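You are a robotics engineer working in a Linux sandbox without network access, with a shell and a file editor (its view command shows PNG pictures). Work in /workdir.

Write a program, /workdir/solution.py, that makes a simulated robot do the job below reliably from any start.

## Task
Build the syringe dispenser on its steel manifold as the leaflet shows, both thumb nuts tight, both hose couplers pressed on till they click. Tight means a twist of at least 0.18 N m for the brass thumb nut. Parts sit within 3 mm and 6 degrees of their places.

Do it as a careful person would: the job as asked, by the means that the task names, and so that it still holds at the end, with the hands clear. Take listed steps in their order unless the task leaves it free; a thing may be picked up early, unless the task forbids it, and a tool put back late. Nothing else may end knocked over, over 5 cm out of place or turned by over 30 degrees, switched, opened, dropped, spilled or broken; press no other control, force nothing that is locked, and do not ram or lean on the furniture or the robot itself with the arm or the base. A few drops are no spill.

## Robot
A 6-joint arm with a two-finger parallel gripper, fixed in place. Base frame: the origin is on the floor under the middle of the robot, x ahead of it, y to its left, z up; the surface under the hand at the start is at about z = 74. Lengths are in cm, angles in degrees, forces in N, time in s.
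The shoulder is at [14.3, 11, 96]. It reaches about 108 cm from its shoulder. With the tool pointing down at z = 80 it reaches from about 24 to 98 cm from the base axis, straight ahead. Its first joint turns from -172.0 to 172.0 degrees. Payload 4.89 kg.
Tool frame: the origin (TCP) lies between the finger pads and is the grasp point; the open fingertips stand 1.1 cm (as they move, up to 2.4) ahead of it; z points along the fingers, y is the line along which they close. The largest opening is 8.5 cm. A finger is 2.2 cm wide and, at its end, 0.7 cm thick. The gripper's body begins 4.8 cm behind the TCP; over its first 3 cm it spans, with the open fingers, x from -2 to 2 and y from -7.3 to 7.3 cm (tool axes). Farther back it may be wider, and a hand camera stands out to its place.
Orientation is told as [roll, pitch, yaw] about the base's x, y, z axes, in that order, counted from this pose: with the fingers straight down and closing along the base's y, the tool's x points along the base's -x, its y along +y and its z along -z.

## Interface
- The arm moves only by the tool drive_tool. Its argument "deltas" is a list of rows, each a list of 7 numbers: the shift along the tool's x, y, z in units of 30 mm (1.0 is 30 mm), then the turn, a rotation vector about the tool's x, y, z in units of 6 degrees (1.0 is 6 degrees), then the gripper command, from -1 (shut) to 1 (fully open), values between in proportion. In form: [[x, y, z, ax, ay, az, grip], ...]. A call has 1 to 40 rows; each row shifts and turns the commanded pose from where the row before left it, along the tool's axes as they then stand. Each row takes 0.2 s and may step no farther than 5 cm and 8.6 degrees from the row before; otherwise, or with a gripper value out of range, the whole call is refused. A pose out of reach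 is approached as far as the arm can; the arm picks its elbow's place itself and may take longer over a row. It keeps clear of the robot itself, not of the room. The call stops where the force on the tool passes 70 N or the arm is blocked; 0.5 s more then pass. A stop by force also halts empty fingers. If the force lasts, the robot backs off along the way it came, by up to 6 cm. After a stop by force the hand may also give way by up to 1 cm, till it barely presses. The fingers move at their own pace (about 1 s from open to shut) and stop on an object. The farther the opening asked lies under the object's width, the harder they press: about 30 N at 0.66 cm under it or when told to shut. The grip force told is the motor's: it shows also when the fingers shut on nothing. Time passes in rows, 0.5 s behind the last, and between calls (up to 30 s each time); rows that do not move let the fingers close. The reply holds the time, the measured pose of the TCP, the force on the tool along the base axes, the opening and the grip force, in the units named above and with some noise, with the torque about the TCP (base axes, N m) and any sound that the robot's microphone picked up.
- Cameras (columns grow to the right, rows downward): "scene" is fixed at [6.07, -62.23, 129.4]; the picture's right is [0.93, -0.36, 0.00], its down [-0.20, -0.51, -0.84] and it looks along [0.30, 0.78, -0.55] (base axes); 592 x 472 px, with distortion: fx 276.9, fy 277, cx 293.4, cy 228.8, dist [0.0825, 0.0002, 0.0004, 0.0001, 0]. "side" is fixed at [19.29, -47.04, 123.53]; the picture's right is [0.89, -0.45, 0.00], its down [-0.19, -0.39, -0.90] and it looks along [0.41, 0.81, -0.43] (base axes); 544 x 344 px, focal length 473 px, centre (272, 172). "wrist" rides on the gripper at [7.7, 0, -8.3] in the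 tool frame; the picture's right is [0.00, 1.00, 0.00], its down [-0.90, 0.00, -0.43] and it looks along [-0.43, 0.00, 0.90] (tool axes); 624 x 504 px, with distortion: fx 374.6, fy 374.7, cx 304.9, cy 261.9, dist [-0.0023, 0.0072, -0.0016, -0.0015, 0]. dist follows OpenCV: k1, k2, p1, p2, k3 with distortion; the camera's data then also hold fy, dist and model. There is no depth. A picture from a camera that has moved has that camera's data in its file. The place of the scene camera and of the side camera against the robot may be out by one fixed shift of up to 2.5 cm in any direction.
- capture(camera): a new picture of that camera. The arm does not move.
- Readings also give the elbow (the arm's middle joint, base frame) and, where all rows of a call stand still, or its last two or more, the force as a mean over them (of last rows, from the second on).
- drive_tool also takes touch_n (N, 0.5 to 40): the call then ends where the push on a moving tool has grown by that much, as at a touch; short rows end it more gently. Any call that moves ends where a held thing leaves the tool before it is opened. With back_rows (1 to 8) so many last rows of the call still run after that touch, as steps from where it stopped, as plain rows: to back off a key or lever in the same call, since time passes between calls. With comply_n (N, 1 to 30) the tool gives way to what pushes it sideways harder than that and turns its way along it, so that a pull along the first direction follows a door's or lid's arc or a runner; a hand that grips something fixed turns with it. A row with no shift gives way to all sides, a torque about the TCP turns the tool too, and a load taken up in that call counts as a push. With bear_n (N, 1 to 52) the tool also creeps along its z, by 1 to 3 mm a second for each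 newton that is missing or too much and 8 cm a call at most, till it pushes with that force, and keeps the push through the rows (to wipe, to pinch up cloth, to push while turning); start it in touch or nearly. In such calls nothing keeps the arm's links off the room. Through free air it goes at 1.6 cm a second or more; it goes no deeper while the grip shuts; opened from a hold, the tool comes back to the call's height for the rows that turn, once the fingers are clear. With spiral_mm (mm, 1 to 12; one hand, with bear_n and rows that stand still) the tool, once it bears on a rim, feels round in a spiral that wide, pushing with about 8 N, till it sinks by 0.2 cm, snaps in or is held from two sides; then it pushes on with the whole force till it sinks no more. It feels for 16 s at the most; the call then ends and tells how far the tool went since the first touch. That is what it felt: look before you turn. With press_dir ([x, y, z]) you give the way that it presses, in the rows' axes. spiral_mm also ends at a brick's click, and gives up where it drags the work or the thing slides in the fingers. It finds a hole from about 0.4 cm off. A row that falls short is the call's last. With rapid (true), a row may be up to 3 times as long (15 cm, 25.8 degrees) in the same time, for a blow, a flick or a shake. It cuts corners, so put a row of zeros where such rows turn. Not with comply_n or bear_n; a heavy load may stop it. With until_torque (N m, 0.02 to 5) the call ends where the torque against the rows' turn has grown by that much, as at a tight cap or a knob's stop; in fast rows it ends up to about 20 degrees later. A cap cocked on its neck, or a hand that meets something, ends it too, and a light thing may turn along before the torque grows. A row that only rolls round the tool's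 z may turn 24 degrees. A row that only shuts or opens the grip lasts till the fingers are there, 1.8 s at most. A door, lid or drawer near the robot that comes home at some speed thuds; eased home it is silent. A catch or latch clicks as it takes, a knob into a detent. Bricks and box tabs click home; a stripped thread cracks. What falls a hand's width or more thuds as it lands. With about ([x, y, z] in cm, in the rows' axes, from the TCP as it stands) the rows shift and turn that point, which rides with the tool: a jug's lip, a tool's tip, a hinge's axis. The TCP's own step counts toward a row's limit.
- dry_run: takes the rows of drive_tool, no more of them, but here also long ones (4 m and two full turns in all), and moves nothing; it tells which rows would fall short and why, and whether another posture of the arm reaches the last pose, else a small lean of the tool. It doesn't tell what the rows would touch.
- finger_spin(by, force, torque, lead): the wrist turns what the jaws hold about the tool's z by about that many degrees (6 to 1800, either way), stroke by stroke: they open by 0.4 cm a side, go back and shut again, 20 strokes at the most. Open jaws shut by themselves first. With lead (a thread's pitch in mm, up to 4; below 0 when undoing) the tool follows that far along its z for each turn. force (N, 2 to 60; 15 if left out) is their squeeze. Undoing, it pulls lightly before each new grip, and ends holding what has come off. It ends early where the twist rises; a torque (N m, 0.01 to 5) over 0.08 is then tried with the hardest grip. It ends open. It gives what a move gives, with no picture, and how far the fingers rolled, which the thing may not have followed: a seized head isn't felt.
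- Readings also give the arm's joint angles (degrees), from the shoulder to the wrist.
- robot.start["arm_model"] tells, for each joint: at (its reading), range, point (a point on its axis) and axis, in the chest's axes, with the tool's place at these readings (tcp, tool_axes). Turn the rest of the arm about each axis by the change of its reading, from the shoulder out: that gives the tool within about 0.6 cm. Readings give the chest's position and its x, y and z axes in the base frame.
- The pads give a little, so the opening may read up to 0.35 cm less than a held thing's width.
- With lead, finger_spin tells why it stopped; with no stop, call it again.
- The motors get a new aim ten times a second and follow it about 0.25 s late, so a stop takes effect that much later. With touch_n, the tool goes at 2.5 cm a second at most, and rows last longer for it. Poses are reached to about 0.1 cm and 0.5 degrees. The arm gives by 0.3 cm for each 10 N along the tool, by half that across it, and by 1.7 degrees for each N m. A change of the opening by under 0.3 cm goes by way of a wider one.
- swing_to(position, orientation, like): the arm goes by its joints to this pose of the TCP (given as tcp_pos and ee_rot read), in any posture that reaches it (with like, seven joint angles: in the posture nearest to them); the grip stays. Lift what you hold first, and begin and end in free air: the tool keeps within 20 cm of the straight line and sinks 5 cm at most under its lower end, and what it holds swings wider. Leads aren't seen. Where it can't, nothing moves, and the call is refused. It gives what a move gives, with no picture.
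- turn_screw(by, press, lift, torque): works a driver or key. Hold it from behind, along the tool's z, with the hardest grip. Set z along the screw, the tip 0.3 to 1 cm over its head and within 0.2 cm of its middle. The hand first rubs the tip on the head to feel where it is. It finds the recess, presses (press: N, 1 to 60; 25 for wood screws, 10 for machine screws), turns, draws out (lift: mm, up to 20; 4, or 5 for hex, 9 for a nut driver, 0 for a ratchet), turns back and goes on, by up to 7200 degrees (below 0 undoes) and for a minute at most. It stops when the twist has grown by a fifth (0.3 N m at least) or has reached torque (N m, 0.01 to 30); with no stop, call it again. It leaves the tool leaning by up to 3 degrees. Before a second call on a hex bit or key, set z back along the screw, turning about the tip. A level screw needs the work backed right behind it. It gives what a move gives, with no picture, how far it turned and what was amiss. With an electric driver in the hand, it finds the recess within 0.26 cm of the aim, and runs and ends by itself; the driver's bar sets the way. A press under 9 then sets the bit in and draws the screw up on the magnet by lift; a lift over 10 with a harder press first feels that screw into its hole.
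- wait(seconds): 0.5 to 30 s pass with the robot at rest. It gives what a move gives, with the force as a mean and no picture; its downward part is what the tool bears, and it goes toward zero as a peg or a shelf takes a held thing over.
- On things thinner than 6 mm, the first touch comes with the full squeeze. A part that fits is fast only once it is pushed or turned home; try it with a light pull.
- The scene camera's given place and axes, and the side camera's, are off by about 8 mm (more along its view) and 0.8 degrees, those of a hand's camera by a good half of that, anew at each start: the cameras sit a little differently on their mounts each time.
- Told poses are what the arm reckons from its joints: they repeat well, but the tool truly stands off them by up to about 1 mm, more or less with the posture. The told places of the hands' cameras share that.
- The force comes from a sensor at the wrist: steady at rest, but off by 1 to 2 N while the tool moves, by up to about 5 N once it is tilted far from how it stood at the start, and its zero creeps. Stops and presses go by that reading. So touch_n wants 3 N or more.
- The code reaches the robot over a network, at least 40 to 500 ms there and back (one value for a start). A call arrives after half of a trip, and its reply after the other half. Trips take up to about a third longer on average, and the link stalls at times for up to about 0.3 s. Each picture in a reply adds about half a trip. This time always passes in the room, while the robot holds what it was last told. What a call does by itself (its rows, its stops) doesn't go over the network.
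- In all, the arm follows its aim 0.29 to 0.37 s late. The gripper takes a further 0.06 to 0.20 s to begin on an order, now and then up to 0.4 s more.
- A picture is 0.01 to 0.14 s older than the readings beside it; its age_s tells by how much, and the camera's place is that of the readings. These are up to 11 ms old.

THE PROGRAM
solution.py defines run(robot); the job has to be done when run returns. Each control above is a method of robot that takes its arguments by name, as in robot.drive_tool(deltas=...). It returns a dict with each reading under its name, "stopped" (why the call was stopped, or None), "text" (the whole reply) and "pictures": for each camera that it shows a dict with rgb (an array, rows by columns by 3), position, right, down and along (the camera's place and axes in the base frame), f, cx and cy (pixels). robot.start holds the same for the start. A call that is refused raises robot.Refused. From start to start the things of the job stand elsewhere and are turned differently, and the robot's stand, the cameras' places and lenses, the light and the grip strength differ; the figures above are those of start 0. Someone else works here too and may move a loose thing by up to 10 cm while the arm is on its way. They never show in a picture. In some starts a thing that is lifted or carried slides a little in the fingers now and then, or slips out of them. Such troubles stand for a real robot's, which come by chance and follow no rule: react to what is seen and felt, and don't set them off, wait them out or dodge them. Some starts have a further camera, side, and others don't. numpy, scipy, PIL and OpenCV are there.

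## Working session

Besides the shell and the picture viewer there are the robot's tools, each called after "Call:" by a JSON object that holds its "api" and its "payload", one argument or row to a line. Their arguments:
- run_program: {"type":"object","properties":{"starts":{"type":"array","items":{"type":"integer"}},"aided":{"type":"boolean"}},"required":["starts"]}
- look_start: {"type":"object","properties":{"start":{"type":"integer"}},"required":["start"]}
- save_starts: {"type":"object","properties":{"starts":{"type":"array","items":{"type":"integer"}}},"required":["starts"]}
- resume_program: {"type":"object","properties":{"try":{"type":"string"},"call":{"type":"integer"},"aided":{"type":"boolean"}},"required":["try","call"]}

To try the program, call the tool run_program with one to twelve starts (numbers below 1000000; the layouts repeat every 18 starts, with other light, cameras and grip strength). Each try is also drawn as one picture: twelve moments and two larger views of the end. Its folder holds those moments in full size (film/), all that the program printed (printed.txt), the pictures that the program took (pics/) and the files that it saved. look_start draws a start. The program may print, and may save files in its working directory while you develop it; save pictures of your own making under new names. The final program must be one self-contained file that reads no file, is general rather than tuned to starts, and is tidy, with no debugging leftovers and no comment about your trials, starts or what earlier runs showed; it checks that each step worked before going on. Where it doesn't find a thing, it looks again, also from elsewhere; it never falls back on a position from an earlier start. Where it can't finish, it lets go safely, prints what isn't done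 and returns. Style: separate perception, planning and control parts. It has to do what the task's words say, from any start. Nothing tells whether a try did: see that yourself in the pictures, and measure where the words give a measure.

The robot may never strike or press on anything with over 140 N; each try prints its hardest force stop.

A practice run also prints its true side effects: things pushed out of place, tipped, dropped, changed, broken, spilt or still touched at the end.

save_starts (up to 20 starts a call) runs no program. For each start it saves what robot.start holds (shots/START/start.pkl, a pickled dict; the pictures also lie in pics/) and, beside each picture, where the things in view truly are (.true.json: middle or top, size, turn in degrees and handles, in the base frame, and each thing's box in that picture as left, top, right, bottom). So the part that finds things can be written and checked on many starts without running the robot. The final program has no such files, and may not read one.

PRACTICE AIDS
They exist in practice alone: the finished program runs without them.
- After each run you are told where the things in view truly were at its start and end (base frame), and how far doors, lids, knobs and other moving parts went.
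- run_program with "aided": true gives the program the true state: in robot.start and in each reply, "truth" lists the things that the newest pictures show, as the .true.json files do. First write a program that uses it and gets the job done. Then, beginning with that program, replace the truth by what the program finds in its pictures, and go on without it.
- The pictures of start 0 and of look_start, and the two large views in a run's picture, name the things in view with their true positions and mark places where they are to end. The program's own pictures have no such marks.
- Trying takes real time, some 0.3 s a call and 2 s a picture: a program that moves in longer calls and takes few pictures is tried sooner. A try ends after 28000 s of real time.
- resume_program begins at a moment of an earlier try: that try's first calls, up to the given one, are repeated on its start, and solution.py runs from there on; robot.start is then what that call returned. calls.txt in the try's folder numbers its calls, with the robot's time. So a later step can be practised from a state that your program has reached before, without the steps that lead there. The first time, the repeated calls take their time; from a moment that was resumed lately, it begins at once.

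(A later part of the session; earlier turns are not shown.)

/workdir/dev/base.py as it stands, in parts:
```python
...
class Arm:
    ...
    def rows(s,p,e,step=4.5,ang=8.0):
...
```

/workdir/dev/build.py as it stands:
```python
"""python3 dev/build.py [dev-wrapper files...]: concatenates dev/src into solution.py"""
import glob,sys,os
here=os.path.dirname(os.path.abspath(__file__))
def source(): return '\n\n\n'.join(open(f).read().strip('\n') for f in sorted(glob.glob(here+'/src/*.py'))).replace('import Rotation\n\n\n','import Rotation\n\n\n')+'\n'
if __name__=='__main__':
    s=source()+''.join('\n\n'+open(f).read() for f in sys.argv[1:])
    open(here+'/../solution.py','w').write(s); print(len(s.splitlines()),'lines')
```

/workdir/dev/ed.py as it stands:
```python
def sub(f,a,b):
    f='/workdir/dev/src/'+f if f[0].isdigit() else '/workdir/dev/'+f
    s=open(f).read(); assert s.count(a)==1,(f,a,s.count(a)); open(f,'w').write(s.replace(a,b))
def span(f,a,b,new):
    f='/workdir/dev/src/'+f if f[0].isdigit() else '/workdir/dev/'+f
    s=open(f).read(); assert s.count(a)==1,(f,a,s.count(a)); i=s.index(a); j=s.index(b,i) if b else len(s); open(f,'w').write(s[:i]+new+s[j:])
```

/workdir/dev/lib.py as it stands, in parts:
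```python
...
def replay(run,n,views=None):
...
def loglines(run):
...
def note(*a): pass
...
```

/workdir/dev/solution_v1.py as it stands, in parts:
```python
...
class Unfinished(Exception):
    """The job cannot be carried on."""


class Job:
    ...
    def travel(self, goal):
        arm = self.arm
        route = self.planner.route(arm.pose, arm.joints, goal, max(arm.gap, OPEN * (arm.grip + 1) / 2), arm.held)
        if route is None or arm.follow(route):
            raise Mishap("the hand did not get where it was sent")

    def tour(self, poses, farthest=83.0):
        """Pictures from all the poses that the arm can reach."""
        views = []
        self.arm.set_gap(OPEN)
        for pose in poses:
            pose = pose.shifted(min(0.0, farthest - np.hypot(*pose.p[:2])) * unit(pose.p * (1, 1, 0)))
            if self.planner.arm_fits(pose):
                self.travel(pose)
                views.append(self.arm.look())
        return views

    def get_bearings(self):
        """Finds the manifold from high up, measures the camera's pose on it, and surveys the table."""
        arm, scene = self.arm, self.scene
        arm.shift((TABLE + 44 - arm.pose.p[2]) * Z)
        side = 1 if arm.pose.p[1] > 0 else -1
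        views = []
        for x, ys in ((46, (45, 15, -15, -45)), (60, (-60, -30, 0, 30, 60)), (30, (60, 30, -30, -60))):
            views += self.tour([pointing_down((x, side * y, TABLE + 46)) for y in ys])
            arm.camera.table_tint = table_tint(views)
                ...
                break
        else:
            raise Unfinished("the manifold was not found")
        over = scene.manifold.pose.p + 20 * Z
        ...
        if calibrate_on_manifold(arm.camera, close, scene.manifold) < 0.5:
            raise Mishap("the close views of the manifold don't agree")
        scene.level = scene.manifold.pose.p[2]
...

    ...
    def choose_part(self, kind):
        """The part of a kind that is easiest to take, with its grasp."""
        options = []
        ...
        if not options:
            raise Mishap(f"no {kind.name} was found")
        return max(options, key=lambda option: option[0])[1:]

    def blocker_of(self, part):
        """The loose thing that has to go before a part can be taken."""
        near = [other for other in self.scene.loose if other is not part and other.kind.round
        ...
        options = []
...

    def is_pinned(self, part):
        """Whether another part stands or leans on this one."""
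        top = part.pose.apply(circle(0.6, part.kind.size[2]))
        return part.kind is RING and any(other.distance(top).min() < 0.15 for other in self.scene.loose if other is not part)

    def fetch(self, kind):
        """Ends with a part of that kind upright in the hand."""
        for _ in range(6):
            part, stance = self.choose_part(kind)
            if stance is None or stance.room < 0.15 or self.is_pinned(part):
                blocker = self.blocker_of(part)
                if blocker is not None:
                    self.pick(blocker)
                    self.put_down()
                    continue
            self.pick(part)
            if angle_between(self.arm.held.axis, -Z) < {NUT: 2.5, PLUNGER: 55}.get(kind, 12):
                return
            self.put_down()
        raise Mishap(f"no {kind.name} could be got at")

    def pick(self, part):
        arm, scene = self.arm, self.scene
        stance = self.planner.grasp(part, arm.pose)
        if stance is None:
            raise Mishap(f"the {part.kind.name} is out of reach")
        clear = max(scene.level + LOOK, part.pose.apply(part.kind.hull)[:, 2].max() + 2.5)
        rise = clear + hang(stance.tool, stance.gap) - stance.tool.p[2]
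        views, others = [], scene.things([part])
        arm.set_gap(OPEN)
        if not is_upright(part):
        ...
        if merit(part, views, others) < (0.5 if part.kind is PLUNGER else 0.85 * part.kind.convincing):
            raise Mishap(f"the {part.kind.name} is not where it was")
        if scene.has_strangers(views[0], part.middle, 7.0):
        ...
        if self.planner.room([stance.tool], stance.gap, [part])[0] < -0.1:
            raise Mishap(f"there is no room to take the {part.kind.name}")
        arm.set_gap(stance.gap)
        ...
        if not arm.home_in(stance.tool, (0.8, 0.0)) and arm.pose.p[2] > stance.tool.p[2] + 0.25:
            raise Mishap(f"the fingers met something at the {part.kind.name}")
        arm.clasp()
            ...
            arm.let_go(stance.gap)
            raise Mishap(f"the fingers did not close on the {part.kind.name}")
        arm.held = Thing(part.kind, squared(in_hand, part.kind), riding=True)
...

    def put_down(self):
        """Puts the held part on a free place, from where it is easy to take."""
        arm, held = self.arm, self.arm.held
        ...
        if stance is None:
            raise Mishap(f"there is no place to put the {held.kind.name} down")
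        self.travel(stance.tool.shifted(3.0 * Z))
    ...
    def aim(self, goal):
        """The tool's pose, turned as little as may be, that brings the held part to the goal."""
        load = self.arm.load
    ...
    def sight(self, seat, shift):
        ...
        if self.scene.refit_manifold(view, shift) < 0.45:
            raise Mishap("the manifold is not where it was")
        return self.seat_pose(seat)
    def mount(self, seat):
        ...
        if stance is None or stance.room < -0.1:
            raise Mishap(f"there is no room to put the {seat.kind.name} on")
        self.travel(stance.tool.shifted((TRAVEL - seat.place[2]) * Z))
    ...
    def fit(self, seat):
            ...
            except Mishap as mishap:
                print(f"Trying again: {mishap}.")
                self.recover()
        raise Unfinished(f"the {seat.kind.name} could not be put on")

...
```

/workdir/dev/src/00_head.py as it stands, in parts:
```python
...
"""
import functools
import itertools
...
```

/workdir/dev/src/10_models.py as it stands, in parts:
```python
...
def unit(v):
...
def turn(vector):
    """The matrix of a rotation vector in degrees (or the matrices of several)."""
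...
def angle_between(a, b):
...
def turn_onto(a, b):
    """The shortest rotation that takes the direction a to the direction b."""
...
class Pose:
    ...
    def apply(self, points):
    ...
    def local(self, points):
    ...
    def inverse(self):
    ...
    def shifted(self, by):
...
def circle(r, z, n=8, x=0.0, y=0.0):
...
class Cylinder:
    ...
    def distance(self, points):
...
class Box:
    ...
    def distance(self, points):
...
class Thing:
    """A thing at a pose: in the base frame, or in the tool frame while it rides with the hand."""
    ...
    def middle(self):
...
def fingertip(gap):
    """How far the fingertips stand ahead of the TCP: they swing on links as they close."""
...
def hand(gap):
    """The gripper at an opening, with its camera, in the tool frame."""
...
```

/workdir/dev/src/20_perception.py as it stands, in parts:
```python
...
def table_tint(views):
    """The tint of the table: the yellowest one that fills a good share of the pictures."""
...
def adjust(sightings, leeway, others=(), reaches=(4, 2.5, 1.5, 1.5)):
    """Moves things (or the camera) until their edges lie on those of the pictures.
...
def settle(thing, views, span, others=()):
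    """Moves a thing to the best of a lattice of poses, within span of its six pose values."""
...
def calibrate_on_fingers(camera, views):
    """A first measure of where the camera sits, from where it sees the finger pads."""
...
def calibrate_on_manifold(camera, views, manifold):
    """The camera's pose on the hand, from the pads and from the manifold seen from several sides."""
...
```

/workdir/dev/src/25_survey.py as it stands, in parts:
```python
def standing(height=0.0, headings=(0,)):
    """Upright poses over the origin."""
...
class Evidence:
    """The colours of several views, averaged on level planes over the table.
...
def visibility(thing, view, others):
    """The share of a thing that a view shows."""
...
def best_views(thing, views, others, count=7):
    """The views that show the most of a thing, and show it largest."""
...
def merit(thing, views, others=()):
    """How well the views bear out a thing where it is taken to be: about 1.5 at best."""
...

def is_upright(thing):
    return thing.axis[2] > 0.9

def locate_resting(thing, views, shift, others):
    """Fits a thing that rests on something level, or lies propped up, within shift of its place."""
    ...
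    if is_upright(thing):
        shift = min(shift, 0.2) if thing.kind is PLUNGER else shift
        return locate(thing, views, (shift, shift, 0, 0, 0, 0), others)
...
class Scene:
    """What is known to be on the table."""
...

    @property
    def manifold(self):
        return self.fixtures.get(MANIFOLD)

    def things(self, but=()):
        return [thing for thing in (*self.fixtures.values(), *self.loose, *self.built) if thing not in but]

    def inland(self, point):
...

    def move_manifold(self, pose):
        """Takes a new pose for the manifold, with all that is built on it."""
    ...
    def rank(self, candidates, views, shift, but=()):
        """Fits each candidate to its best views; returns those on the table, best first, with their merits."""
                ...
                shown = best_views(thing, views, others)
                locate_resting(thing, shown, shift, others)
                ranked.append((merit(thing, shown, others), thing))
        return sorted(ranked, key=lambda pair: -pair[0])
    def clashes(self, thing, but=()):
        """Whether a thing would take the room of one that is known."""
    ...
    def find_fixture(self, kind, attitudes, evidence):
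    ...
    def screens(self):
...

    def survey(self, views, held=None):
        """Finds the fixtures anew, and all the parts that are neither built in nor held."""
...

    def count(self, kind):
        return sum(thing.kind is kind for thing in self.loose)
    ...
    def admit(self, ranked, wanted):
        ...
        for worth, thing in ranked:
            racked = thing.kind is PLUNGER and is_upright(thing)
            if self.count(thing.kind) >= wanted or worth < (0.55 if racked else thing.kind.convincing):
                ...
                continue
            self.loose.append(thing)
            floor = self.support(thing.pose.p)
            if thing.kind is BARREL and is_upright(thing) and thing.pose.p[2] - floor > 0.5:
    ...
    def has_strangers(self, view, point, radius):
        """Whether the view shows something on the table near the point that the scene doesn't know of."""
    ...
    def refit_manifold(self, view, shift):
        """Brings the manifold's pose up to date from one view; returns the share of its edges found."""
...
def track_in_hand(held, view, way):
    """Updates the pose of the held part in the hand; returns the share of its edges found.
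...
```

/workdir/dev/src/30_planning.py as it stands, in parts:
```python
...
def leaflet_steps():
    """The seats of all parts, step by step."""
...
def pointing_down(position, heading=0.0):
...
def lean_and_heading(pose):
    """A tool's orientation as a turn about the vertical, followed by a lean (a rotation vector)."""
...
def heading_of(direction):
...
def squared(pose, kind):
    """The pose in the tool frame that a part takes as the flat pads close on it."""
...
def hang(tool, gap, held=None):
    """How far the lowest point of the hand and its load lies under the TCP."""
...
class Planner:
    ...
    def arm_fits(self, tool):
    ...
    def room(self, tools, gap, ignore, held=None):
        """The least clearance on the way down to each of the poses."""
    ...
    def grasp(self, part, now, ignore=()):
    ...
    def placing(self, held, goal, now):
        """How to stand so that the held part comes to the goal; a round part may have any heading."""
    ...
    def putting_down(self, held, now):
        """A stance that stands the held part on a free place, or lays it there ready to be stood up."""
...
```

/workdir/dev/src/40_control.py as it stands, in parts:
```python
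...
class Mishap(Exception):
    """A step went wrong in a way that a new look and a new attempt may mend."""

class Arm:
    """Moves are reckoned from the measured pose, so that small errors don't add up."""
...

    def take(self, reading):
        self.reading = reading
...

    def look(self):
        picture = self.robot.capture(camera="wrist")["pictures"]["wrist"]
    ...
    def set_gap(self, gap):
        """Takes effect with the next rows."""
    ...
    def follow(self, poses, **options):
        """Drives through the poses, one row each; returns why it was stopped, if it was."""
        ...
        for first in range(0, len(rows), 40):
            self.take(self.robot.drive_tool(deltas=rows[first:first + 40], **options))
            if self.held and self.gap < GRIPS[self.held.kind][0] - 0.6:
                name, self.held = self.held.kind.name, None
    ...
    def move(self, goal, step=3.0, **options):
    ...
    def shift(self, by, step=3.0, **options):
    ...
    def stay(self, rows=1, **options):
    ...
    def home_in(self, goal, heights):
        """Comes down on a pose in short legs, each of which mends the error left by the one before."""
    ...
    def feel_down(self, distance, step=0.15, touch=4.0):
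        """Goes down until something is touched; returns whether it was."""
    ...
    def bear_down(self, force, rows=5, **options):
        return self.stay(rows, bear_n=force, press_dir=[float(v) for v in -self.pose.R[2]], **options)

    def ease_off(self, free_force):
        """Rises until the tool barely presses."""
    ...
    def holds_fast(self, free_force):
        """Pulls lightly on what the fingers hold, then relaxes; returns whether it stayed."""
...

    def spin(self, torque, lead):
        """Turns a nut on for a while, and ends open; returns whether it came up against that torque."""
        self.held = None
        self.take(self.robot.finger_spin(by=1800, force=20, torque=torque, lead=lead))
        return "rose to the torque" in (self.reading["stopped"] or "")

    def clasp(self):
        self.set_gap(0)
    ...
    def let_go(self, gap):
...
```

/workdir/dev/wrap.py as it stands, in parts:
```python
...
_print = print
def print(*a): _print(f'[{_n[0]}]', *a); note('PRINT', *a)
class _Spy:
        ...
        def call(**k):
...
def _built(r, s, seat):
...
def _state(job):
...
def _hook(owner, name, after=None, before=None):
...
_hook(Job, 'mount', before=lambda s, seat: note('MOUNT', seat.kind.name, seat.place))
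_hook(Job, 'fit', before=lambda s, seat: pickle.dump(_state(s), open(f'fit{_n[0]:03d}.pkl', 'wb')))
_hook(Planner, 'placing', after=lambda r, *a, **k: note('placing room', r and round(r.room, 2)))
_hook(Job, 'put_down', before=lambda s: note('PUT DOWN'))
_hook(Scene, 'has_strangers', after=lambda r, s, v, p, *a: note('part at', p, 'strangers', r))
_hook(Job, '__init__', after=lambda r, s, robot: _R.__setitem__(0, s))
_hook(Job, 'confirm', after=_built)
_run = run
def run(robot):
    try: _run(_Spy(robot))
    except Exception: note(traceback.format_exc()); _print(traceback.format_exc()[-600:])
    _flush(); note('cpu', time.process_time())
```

```bash
cd /workdir/dev; cat > src/50_job.py <<'EOF'
# ======================================================================================
# Job
# ======================================================================================

class Unfinished(Exception):
    """The job cannot be carried on."""


class Job:
    ATTEMPTS = 7
    TWIST = 0.25       # asked of the thumb nuts, with a margin over the 0.18 N m that count as tight
    PITCH = 0.8        # of the studs, in mm

    def __init__(self, robot):
        self.arm = Arm(robot)
        self.scene = Scene()
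        self.planner = Planner(self.scene, self.arm.linkage)
        self.seated = {}
        self.just_surveyed = False

    # ---- Looking ----

    def travel(self, goal):
        arm = self.arm
        route = self.planner.route(arm.pose, arm.joints, goal, max(arm.gap, OPEN * (arm.grip + 1) / 2), arm.held)
        if route is None or arm.follow(route):
            raise Mishap("the hand did not get where it was sent")

    def rise(self, height=TRAVEL):
        """Goes straight up until hand and load are that high over the table."""
        arm = self.arm
        arm.shift(max(0.0, self.scene.level + height + hang(arm.pose, arm.gap, arm.held) - arm.pose.p[2]) * Z, 1.5)

    def tour(self, poses, farthest=83.0):
        """Pictures from all the poses that the arm can reach."""
        views = []
        if self.arm.held is None:
            self.arm.set_gap(OPEN)
        for pose in poses:
            pose = pose.shifted(min(0.0, farthest - np.hypot(*pose.p[:2])) * unit(pose.p * (1, 1, 0)))
            if self.planner.arm_fits(pose):
                self.travel(pose)
                views.append(self.arm.look())
        return views

    def get_bearings(self):
        """Finds the manifold from high up, measures the camera's pose on it, and surveys the table."""
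        arm, scene = self.arm, self.scene
        arm.shift((TABLE + 44 - arm.pose.p[2]) * Z)
        side = 1 if arm.pose.p[1] > 0 else -1
        views = []
        for x, ys in ((46, (45, 15, -15, -45)), (60, (-60, -30, 0, 30, 60)), (30, (60, 30, -30, -60))):
            views += self.tour([pointing_down((x, side * y, TABLE + 46)) for y in ys])
            arm.camera.table_tint = table_tint(views)
            calibrate_on_fingers(arm.camera, views)
            if scene.get_bearings(views, (15, -100), (125, 100)):
                break
        else:
            raise Mishap("the manifold was not found")
        over = scene.manifold.pose.p + 20 * Z
        outward = heading_of(over) - 10
        close = self.tour([pointing_down(over + (-6, 0, 12))] + [pointing_down(over, outward + h) for h in (-100, 0, 100)])
        if calibrate_on_manifold(arm.camera, close, scene.manifold) < 0.5:
            raise Mishap("the close views of the manifold don't agree")
        scene.level = scene.manifold.pose.p[2]
        self.survey(close)

    def survey(self, views=(), seat=None, variant=0):
        """Finds all things anew, also on and over that seat. Each variant looks from other places."""
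        centre = self.scene.manifold.pose.p + 34 * Z + (0, -7, 7)[variant % 3] * (X + Y)
        offsets = [(-18, y, 0) for y in (-27, 0, 25, 48)] + [(0, y, 0) for y in (46, 23, -3, -28)]
        views = [*views, *self.tour([pointing_down(centre + offset) for offset in offsets])]
        self.scene.survey(views, self.arm.held, seat)
        self.just_surveyed = True

    # ---- Fetching ----

    def choose_part(self, kind):
        """The part of a kind that is easiest to take, with its grasp."""
        options = []
        for part in self.scene.loose:
            if part.kind is kind:
                stance = self.planner.grasp(part, self.arm.pose)
                ease = (min(stance.room, 0.5) if stance else -9) - 0.2 * (not is_upright(part))
                in_the_way = self.scene.manifold.distance(part.middle) < 4
                options.append((ease + in_the_way - np.linalg.norm(part.middle - self.arm.pose.p) / 1000, part, stance))
        if not options:
            raise Mishap(f"no {kind.name} was found")
        return max(options, key=lambda option: option[0])[1:]

    def blocker_of(self, part):
        """The loose thing that has to go before a part can be taken."""
        near = [other for other in self.scene.loose if other is not part and other.kind.round
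                and np.linalg.norm(other.middle - part.middle) < 9]
        options = []
        for other in near:
            freed, own = self.planner.grasp(part, self.arm.pose, [other]), self.planner.grasp(other, self.arm.pose)
            if freed and own:
                options.append((min(freed.room, 0.5) + min(own.room, 0.3) + 0.01 * other.middle[2], other))
        return max(options, key=lambda option: option[0])[1] if options else None

    def fetch(self, kind):
        """Ends with a part of that kind upright in the hand."""
        for _ in range(6):
            part, stance = self.choose_part(kind)
            if stance is None or stance.room < 0.15 or self.scene.is_pinned(part):
                blocker = self.blocker_of(part)
                if blocker is not None:
                    self.pick(blocker)
                    self.put_down()
                    continue
            self.pick(part)
            if angle_between(self.arm.held.axis, -Z) < {NUT: 2.5, PLUNGER: 55}.get(kind, 12):
                return
            self.put_down()
        raise Mishap(f"no {kind.name} could be got at")

    def look_at(self, part, over):
        """Fits a part anew from close by, and from more sides if it lies or isn't made out at once."""
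        scene, before = self.scene, part.pose
        others = scene.things([part])
        heading = lean_and_heading(over)[1] if is_upright(part) else heading_of(part.axis)
        sides = [pointing_down((*part.middle[:2], over.p[2] + 2), heading + h) for h in (100, -100)]
        for detour in ([], sides) if is_upright(part) else (sides,):
            views = self.tour(detour, 90.0)
            self.travel(over)
            views.append(self.arm.look())
            part.pose = before
            share = locate_resting(part, views, 0.8, others)
            if max(visibility(part, view, others) for view in views) > 0.5 and is_seen(part, share, views, others):
                break
        else:
            raise Mishap(f"the {part.kind.name} is not where it was")
        if not self.just_surveyed and scene.has_strangers(views[-1], part.middle, 7.0):
            raise Mishap(f"something new may stand near the {part.kind.name}")

    def pick(self, part):
        arm, scene = self.arm, self.scene
        stance = self.planner.grasp(part, arm.pose)
        if stance is None:
            raise Mishap(f"the {part.kind.name} is out of reach")
        clear = max(scene.level + LOOK, part.pose.apply(part.kind.hull)[:, 2].max() + 2.5)
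        rise = (clear + hang(stance.tool, stance.gap) - stance.tool.p[2]) * Z
        before = part.pose
        self.look_at(part, stance.tool.shifted(rise))
        tool = part.pose @ before.inverse() @ stance.tool
        if self.planner.room([tool], stance.gap, [part])[0] < -0.1:
            raise Mishap(f"there is no room to take the {part.kind.name}")
        self.just_surveyed = False
        arm.set_gap(stance.gap)
        arm.move(tool.shifted(rise))
        if not arm.home_in(tool, (0.8, 0.0)) and arm.pose.p[2] > tool.p[2] + 0.25:
            raise Mishap(f"the fingers met something at the {part.kind.name}")
        arm.clasp()
        scene.loose.remove(part)
        if abs(arm.gap - GRIPS[part.kind][0]) < 0.45:
            arm.held = Thing(part.kind, squared(arm.pose.inverse() @ part.pose, part.kind), riding=True)
        if arm.held is None or track_in_hand(arm.held, arm.look(), unit(np.cross(Y, arm.up))) < 0.3:
            arm.let_go(stance.gap)
            raise Mishap(f"the fingers did not close on the {part.kind.name}")
        arm.shift((3.2 if part.kind is PLUNGER else 1.8) * Z, 0.6)

    def put_down(self):
        """Puts the held part on a free place, from where it is easy to take."""
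        arm, held = self.arm, self.arm.held
        stance = self.planner.putting_down(held, arm.pose)
        if stance is None:
            raise Mishap(f"there is no place to put the {held.kind.name} down")
        self.travel(stance.tool.shifted(3.0 * Z))
        free_force = arm.force
        goal = stance.tool @ held.pose
        track_in_hand(held, arm.look(), arm.up)
        arm.move(goal.shifted(0.9 * Z) @ held.pose.inverse(), 0.6)
        arm.feel_down(2.0, 0.1, 3.0)
        arm.ease_off(free_force)
        self.scene.loose.append(Thing(held.kind, Pose((*arm.load.p[:2], goal.p[2]), goal.R)))
        arm.let_go(stance.gap)
        arm.shift(-4 * arm.pose.R[:, 2], 1.0)

    # ---- Mounting ----

    def aim(self, goal):
        """The tool's pose, turned as little as may be, that brings the held part to the goal."""
        load = self.arm.load
        if self.arm.held.kind.round:
            R = turn_onto(load.R[:, 2], Z) @ load.R
        else:
            R = goal.R @ turn(Z * (180 if goal.R[:, 0] @ load.R[:, 0] < 0 else 0))
        return Pose(goal.p, R) @ self.arm.held.pose.inverse()

    def left(self, goal):
        """How far the held part has still to go down."""
        return self.arm.load.p[2] - goal.p[2]

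    def sight(self, seat, shift):
        """Looks at the held part and at the manifold; returns the pose that the part is to have."""
        view = self.arm.look()
        if track_in_hand(self.arm.held, view, self.arm.up) < 0.3:
            raise Mishap(f"the {seat.kind.name} is not made out in the hand")
        if self.scene.refit_manifold(view, shift) < 0.45:
            raise Mishap("the manifold is not where it was")
        return self.scene.sight_seat(seat, view)

    def mount(self, seat):
        arm = self.arm
        stance = self.planner.placing(arm.held, self.scene.seat_pose(seat), arm.pose)
        if stance is None or stance.room < -0.1:
            raise Mishap(f"there is no room to put the {seat.kind.name} on")
        self.travel(stance.tool.shifted((TRAVEL - seat.place[2]) * Z))
        goal = self.sight(seat, 0.5)
        if seat.place[2] + seat.depth < 10:
            arm.move(self.aim(goal.shifted((seat.depth + 1.8) * Z)), 1.5, touch_n=8)
            goal = self.sight(seat, 0.15)
        free_force = arm.force
        arm.home_in(self.aim(goal.shifted(seat.depth * Z)), (1.2, 0.7, 0.35))
        self.enter(seat, goal)
        if seat.kind is NUT:
            self.screw_on(goal)
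        elif seat.kind in COUPLERS.values():
            self.press_home(seat, goal, free_force)
        else:
            self.slide_on(seat, goal)
            arm.ease_off(free_force)
        arm.let_go(stance.gap)
        self.rise()
        self.confirm(seat)

    def enter(self, seat, goal):
        """Brings the held part past the rim of what it goes onto or into."""
        arm = self.arm

        def on_rim():
            return arm.feel_down(self.left(goal) - seat.depth + 0.55) and self.left(goal) > seat.depth - 0.35

        if not on_rim():
            return
        if seat.kind is not PLUNGER:
            arm.bear_down(9, spiral_mm=3)
            if self.left(goal) > seat.depth - 0.25:
                raise Mishap(f"the {seat.kind.name} did not find its way on", Misfit=True)
            return
        # Dragging its tip over the rim would swing the plunger in the fingers, so it pecks instead.
        for offset in (*circle(0.2, 0, 4), *circle(0.42, 0, 8)):
            arm.shift(0.5 * Z, 0.5)
            arm.home_in(self.aim(goal.shifted(seat.depth * Z + offset)), (0.4,))
            if not on_rim():
                return
        raise Misfit("the plunger did not find its barrel")

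    def slide_on(self, seat, goal):
        arm = self.arm
        if self.left(goal) > 1.2:
            arm.feel_down(self.left(goal) - 0.8, 0.4, 6.0)
        arm.feel_down(max(self.left(goal), 0) + 0.5)
        if self.left(goal) > 0.25:
            arm.bear_down(12, spiral_mm=2)
            if self.left(goal) > 0.3:
                raise Misfit(f"the {seat.kind.name} stopped {self.left(goal):.1f} cm short of its seat")

    def press_home(self, seat, goal, free_force):
        """Presses a coupler on, gently enough that it doesn't slide in the fingers, and tries it with a pull."""
        arm = self.arm
        for force in (8, 10, 13):
            arm.feel_down(max(self.left(goal), 0) + 0.4, 0.1)
            arm.bear_down(force, 4)
            arm.ease_off(free_force)
            if self.left(goal) < 0.3 and arm.holds_fast(free_force) and arm.sounds[-1:] != ["pop"]:
                return
        raise Misfit(f"the {seat.kind.name} did not click on")

    def screw_on(self, goal):
        """Runs a nut down its stud and tightens it."""
        arm = self.arm
        arm.feel_down(max(self.left(goal), 0) + 0.3, 0.1)
        if self.left(goal) > 0.9:
            raise Misfit("the thumb nut did not go down to the thread")
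        width, bite = GRIPS[NUT]
        lowest = goal.p[2] + bite + fingertip(width)
        arm.let_go(width + PLAY)
        arm.move(Pose((*arm.pose.p[:2], lowest + 0.5), arm.pose.R), 0.3, touch_n=4)
        for twist in [self.TWIST] * 5 + [0.22] * 4:
            if arm.spin(twist, self.PITCH):
                return
            if arm.pose.p[2] < lowest + 0.1:
                arm.shift(0.25 * Z)
        raise Unfinished("a thumb nut did not come tight")

    def confirm(self, seat):
        """Looks whether the part sits on its seat, from a second side if need be."""
        arm, scene = self.arm, self.scene
        arm.set_gap(5.5)
        arm.stay()
        part = scene.part_on(seat, [arm.look()])
        if part is None:
            part = scene.part_on(seat, self.tour(self.round_manifold()))
        if part is None:
            raise Mishap(f"the {seat.kind.name} is not seen on its seat")
        self.book(seat, part)

    def book(self, seat, part):
        self.scene.built.append(part)
        self.seated[seat] = part

    def round_manifold(self):
        """Poses that show the manifold from two sides."""
        over = self.scene.manifold.pose.p + 23 * Z
        return [pointing_down(over, heading_of(over) + h) for h in (-80, 60)]

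    # ---- The whole ----

    def recover(self, seat, attempt):
        """Takes stock after a mishap: what fell may even have fallen into its place."""
        arm, scene = self.arm, self.scene
        spot = arm.pose.p
        self.rise()
        near = self.tour([pointing_down((*spot[:2], TABLE + 27), heading_of(spot) + h) for h in (-100, 100)])
        self.survey(near, seat, attempt // 2)
        if arm.held is None and seat.kind not in (NUT, *COUPLERS.values()):
            goal = scene.seat_pose(seat)
            for part in scene.loose:
                if part.kind is seat.kind and is_upright(part) and np.linalg.norm(part.pose.p - goal.p) < 0.3:
                    scene.loose.remove(part)
                    self.book(seat, Thing(seat.kind, goal))
                    break
        elif arm.held and (arm.held.kind is not seat.kind or seat.kind is not PLUNGER):
            self.put_down()

    def fit(self, seat):
        """Gets a part onto its seat. A misfit is tried once more as it is held; anything else calls for a new survey."""
        trouble, misfits = None, 0
        for attempt in range(self.ATTEMPTS):
            try:
                if isinstance(trouble, Misfit) and misfits % 2:
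                    self.rise()
                elif trouble:
                    self.recover(seat, attempt)
                if seat not in self.seated:
                    if self.arm.held is None:
                        self.fetch(seat.kind)
                    self.mount(seat)
                return
            except Mishap as mishap:
                print(f"Trying again: {mishap}.")
                trouble, misfits = mishap, misfits + isinstance(mishap, Misfit)
        raise Unfinished(f"the {seat.kind.name} could not be put on")

    def begin(self):
        for _ in range(3):
            try:
                return self.get_bearings()
            except Mishap as mishap:
                print(f"Trying again: {mishap}.")
                self.scene.fixtures.clear()
        raise Unfinished("the manifold could not be located")

    def inspect(self):
        """The names of the built parts that are in plain view but no longer on their seats."""
        views = self.tour(self.round_manifold())
        others = self.scene.things()
        return [seat.kind.name for seat, part in self.seated.items()
                if max(visibility(part, view, others) for view in views) > 0.7 and self.scene.part_on(seat, views, [part]) is None]

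    def let_go_safely(self):
        """Sets down what is held, if need be where it is, and takes the hand away."""
        arm = self.arm
        for step in (self.put_down, lambda: arm.feel_down(40, 0.5) and arm.let_go(arm.gap + 2 * PLAY)):
            with contextlib.suppress(Mishap):
                if arm.held:
                    step()
        self.rise(22.0)

    def run(self):
        steps = leaflet_steps()
        try:
            self.begin()
            for _, seats in steps:
                for seat in seats:
                    self.fit(seat)
            amiss = self.inspect()
            print(f"Not seen in place at the end: {', '.join(amiss)}." if amiss else "The dispenser is built.")
        except (Unfinished, Mishap) as reason:
            undone = [name for name, seats in steps if any(seat not in self.seated for seat in seats)]
            print(f"Stopped: {reason}. Not done: {', '.join(undone) or 'the last look'}.")
            self.let_go_safely()


def run(robot):
    Job(robot).run()
EOF
python3 - <<'EOF'
from ed import *
sub('50_job.py','''raise Mishap(f"the {seat.kind.name} did not find its way on", Misfit=True)''','''raise Misfit(f"the {seat.kind.name} did not find its way on")''')
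sub('00_head.py',"import functools","import contextlib\nimport functools")
sub('40_control.py','''class Arm:''','''class Misfit(Mishap):
    """The held part did not go onto its seat."""


class Arm:''')
sub('40_control.py','''    @property
    def gap(self):''','''    @property
    def up(self):
        """The upward direction in the tool frame."""
        return self.pose.R[2]

    @property
    def gap(self):''')
sub('40_control.py','''-self.pose.R[2]]''','''-self.up]''')
sub('40_control.py','''            self.take(self.robot.drive_tool(deltas=rows[first:first + 40], **options))
''','''            self.call(self.robot.drive_tool, deltas=rows[first:first + 40], **options)
''')
span('40_control.py',"    def take(self, reading):","    def look(self):",'''    def call(self, control, **arguments):
        try:
            self.reading = control(**arguments)
        except self.robot.Refused as refusal:
            raise Mishap(f"the robot refused a move ({refusal})") from refusal
        self.sounds += re.findall(r"\\w+", str(self.reading.get("heard") or ""))

''')
span('40_control.py',"    def spin(self, torque, lead):","    def clasp(self):",'''    def spin(self, torque, lead):
        """Turns a nut on for a while, and ends open; returns whether it came up against that torque."""
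        self.call(self.robot.finger_spin, by=1800, force=20, torque=torque, lead=lead)
        self.set_gap(self.gap)
        return "rose to the torque" in (self.reading["stopped"] or "")

''')
sub('25_survey.py','''def is_upright(thing):''','''def is_seen(thing, share, views, others):
    """Whether a thing that was fitted with that share of its edges is really there."""
    return share > 0.6 or share > 0.4 and merit(thing, views, others) > 0.9 * thing.kind.convincing


def is_upright(thing):''')
sub('25_survey.py','''    def move_manifold(self, pose):''','''    def is_pinned(self, part):
        """Whether another part stands or leans on this one."""
        top = part.pose.apply(circle(0.6, part.kind.size[2]))
        return part.kind is RING and any(other.distance(top).min() < 0.15 for other in self.loose if other is not part)

    def seat_pose(self, seat):
        return self.manifold.pose @ Pose(seat.place)

    def sight_seat(self, seat, view):
        """The seat's pose, for a part that goes by others which have play on the manifold."""
        goal = self.seat_pose(seat)
        guides = [part for part in self.built if seat.kind is BAR and part.kind is PLUNGER
                  or seat.kind is PLUNGER and part.kind is BARREL and np.hypot(*(part.pose.p - goal.p)[:2]) < 1]
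        twins = [Thing(part.kind, part.pose) for part in guides]
        for part, twin in zip(guides, twins):
            adjust([(view, twin)], {twin: (0.06, 0.06, 0, 0, 0, 0)}, self.things([part]), (3, 2, 1.5))
        if not twins:
            return goal
        return Pose((*np.mean([twin.pose.p[:2] for twin in twins], axis=0), goal.p[2]), goal.R)

    def part_on(self, seat, views, but=()):
        """The part on a seat, if the views show one there."""
        part, others = Thing(seat.kind, self.seat_pose(seat)), self.things(but)
        share = adjust([(view, part) for view in views], {part: (0.05, 0.05, 0.15, 0, 0, 0)}, others)
        note('confirm', seat.kind.name, round(share, 2), round(merit(part, views, others), 2), self.manifold.pose.local(part.pose.p) - seat.place)
        if is_seen(part, share, views, others) and abs(part.pose.p[2] - self.level - seat.place[2]) < 0.4:
            return Thing(seat.kind, self.seat_pose(seat))
        return None

    def move_manifold(self, pose):''')
sub('25_survey.py','''                locate_resting(thing, shown, shift, others)
                ranked.append((merit(thing, shown, others), thing))''','''                share = locate_resting(thing, shown, shift, others)
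                ranked.append((merit(thing, shown, others) + share * is_racked(thing), thing))''')
sub('25_survey.py','''def locate_resting(''','''def is_racked(thing):
    return thing.kind is PLUNGER and is_upright(thing)


def locate_resting(''')
sub('25_survey.py',"shift = min(shift, 0.2) if thing.kind is PLUNGER else shift","shift = min(shift, 0.2) if is_racked(thing) else shift")
span('25_survey.py',"    def survey(self, views, held=None):","    def count(self, kind):",'''    def survey(self, views, held=None, seat=None):
        """Finds the fixtures anew, and all the parts that are neither built in nor held."""
        self.loose = []
        low, high = self.table.min(0) - 3, self.table.max(0) + 3
        self.get_bearings(views, low, high)
        evidence = Evidence(views, low, high, self.level, self.screens())
        for kind in (BOARD, REST, RACK):
            self.find_fixture(kind, standing(0, range(0, 180, 4)), evidence)
        for kind, total in self.LOOSE.items():
            wanted = total - sum(thing.kind is kind for thing in (*self.built, held) if thing)
            for guesses in (self.usual_guesses, self.fallen_guesses):
                if self.count(kind) < wanted:
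                    self.admit(self.rank(guesses(kind, evidence), views, 0.5), wanted)
            if self.count(kind) < wanted and seat and seat.kind is kind:
                self.find_over_seat(seat, views)

    def find_over_seat(self, seat, views):
        """Looks for a part that is on its seat, or on its way down to it."""
        others = self.things()
        part = Thing(seat.kind, self.seat_pose(seat).shifted(seat.depth / 2 * Z))
        shown = best_views(part, views, others)
        settle(part, shown, (0, 0, seat.depth / 2, 0, 0, 0), others)
        share = adjust([(view, part) for view in shown], {part: (0.05, 0.05, 0.2, 0, 0, 0)}, others)
        if is_seen(part, share, shown, others):
            self.loose.append(part)

''')
span('25_survey.py',"            racked = thing.kind is PLUNGER and is_upright(thing)","            self.loose.append(thing)\n            floor",'''            if self.count(thing.kind) >= wanted or worth < thing.kind.convincing:
                continue
            if not is_racked(thing) and self.clashes(thing):
                continue
''')
sub('wrap.py',"except Exception: note(traceback.format_exc()); _print(traceback.format_exc()[-600:])","except Exception: note(traceback.format_exc()); _print(traceback.format_exc()[-200:])")
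sub('wrap.py',"_hook(Job, 'confirm', after=_built)","_hook(Job, 'book', after=lambda r, s, seat, part: _built(r, s, seat))")
sub('wrap.py',"def _print_dummy" if False else "def print(*a): _print(f'[{_n[0]}]', *a);","def print(*a): _print(f'[{_n[0]}]', *[str(x).replace('Trying again: ', '') for x in a]);")
sub('wrap.py',"_hook(Job, 'fit', before=lambda s, seat: pickle.dump(_state(s), open(f'fit{_n[0]:03d}.pkl', 'wb')))","_hook(Job, 'fit', before=lambda s, seat: pickle.dump(_state(s), open(f'fit{_n[0]:03d}.pkl', 'wb')))\n_hook(Scene, 'sight_seat', after=lambda r, s, seat, v: seat.kind in (PLUNGER, BAR) and note('guide', r.p - s.seat_pose(seat).p))\n_hook(globals(), 'is_seen', after=lambda r, t, sh, vs, o: r or note('unseen', t.kind.name, round(sh, 2), round(merit(t, vs, o), 2)))")
EOF
cat >> lib.py <<'EOF'
def surveys(run):
    """(call, capture numbers) of each survey in a run."""
    out=[];caps=[]
    for n,l in loglines(run):
        if l[0].isdigit() and l.endswith(' capture'): caps.append(n)
        elif l.startswith('# survey'): out.append((n,caps[-12 if not out else -10:])); caps=[]
        elif l.startswith('# PRINT'): caps=[]
    return out
def resurvey(run,caps,seat=None):
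    sc,v,h=replay(run,caps[-1]); V=[replay(run,n)[1] for n in caps]
    for w in V: w.camera=v.camera
    sc.survey(V,h,seat); return sc,V
EOF
cat > /tmp/t.py <<'EOF'
import sys; sys.path.insert(0,'/workdir/dev')
from lib import *
import lib
old=Scene.admit
def admit(s,r,w):
    if r and r[0][1].kind is PLUNGER: print('    ',[(round(a,2),t.middle[:2].round().tolist()) for a,t in r][:5])
    old(s,r,w)
Scene.admit=admit
for s in sys.argv[1:]:
    run=f'012_start{s}'; S=surveys(run)
    for n,caps in (S[0],S[-1]) if s!='6' else S[::3]:
        print(s,n); sc,V=resurvey(run,caps)
EOF
(python3 /tmp/t.py 3 6 10 > /tmp/a.txt 2>&1 & python3 /tmp/t.py 11 15 17 > /tmp/b.txt 2>&1; wait); cat /tmp/a.txt /tmp/b.txt
```

```text
Traceback (most recent call last):
  File "/tmp/t.py", line 10, in <module>
    run=f'012_start{s}'; S=surveys(run)
                           ~~~~~~~^^^^^
  File "/workdir/dev/lib.py", line 69, in surveys
    if l[0].isdigit() and l.endswith(' capture'): caps.append(n)
       ~^^^
IndexError: string index out of range
Traceback (most recent call last):
  File "/tmp/t.py", line 10, in <module>
    run=f'012_start{s}'; S=surveys(run)
                           ~~~~~~~^^^^^
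  File "/workdir/dev/lib.py", line 69, in surveys
    if l[0].isdigit() and l.endswith(' capture'): caps.append(n)
       ~^^^
IndexError: string index out of range
```

```bash
cd /workdir/dev; sed -i 's/l\[0\]\.isdigit()/l[:1].isdigit()/' lib.py; (python3 /tmp/t.py 3 6 10 > /tmp/a.txt 2>&1 & python3 /tmp/t.py 11 15 17 > /tmp/b.txt 2>&1; wait); cat /tmp/a.txt /tmp/b.txt | cut -c1-170
```

```text
3 33
     [(np.float32(1.53), [75.0, -12.0]), (np.float32(1.5), [73.0, -3.0]), (np.float32(1.43), [74.0, -8.0]), (np.float32(1.37), [72.0, 1.0])]
3 539
     [(np.float32(1.51), [75.0, -12.0]), (np.float32(1.34), [74.0, -8.0]), (np.float32(0.69), [73.0, -3.0]), (np.float32(0.58), [72.0, 1.0])]
6 33
     [(np.float32(1.49), [77.0, -20.0]), (np.float32(1.42), [79.0, -11.0]), (np.float32(1.41), [78.0, -16.0]), (np.float32(1.26), [80.0, -7.0])]
6 488
     [(np.float32(1.53), [77.0, -20.0]), (np.float32(0.66), [79.0, -11.0]), (np.float32(0.59), [80.0, -7.0]), (np.float32(0.57), [78.0, -16.0])]
     [(np.float32(1.17), [103.0, 34.0]), (np.float32(1.0), [99.0, 34.0])]
10 33
     [(np.float32(1.71), [86.0, -13.0]), (np.float32(1.69), [86.0, -4.0]), (np.float32(1.66), [86.0, -8.0]), (np.float32(1.6), [86.0, 1.0])]
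10 422
     [(np.float32(1.57), [86.0, -13.0]), (np.float32(1.55), [86.0, -4.0]), (np.float32(1.54), [86.0, -8.0]), (np.float32(1.53), [86.0, 1.0])]
11 33
     [(np.float32(1.4), [68.0, -28.0]), (np.float32(1.31), [67.0, -19.0]), (np.float32(1.29), [67.0, -24.0]), (np.float32(1.23), [66.0, -15.0])]
11 563
     [(np.float32(1.44), [68.0, -28.0]), (np.float32(0.47), [67.0, -24.0]), (np.float32(0.44), [66.0, -14.0]), (np.float32(0.35), [67.0, -19.0])]
15 33
     [(np.float32(1.56), [81.0, -23.0]), (np.float32(1.48), [80.0, -19.0]), (np.float32(1.44), [80.0, -14.0]), (np.float32(1.31), [79.0, -9.0])]
15 563
     [(np.float32(1.65), [81.0, -23.0]), (np.float32(0.62), [80.0, -14.0]), (np.float32(0.52), [81.0, -19.0]), (np.float32(0.51), [79.0, -10.0])]
17 33
     [(np.float32(1.61), [78.0, 2.0]), (np.float32(1.57), [78.0, 11.0]), (np.float32(1.48), [78.0, 7.0]), (np.float32(1.42), [79.0, 16.0])]
17 560
     [(np.float32(1.64), [78.0, 2.0]), (np.float32(0.72), [78.0, 7.0]), (np.float32(0.62), [78.0, 11.0]), (np.float32(0.57), [79.0, 16.0])]
```

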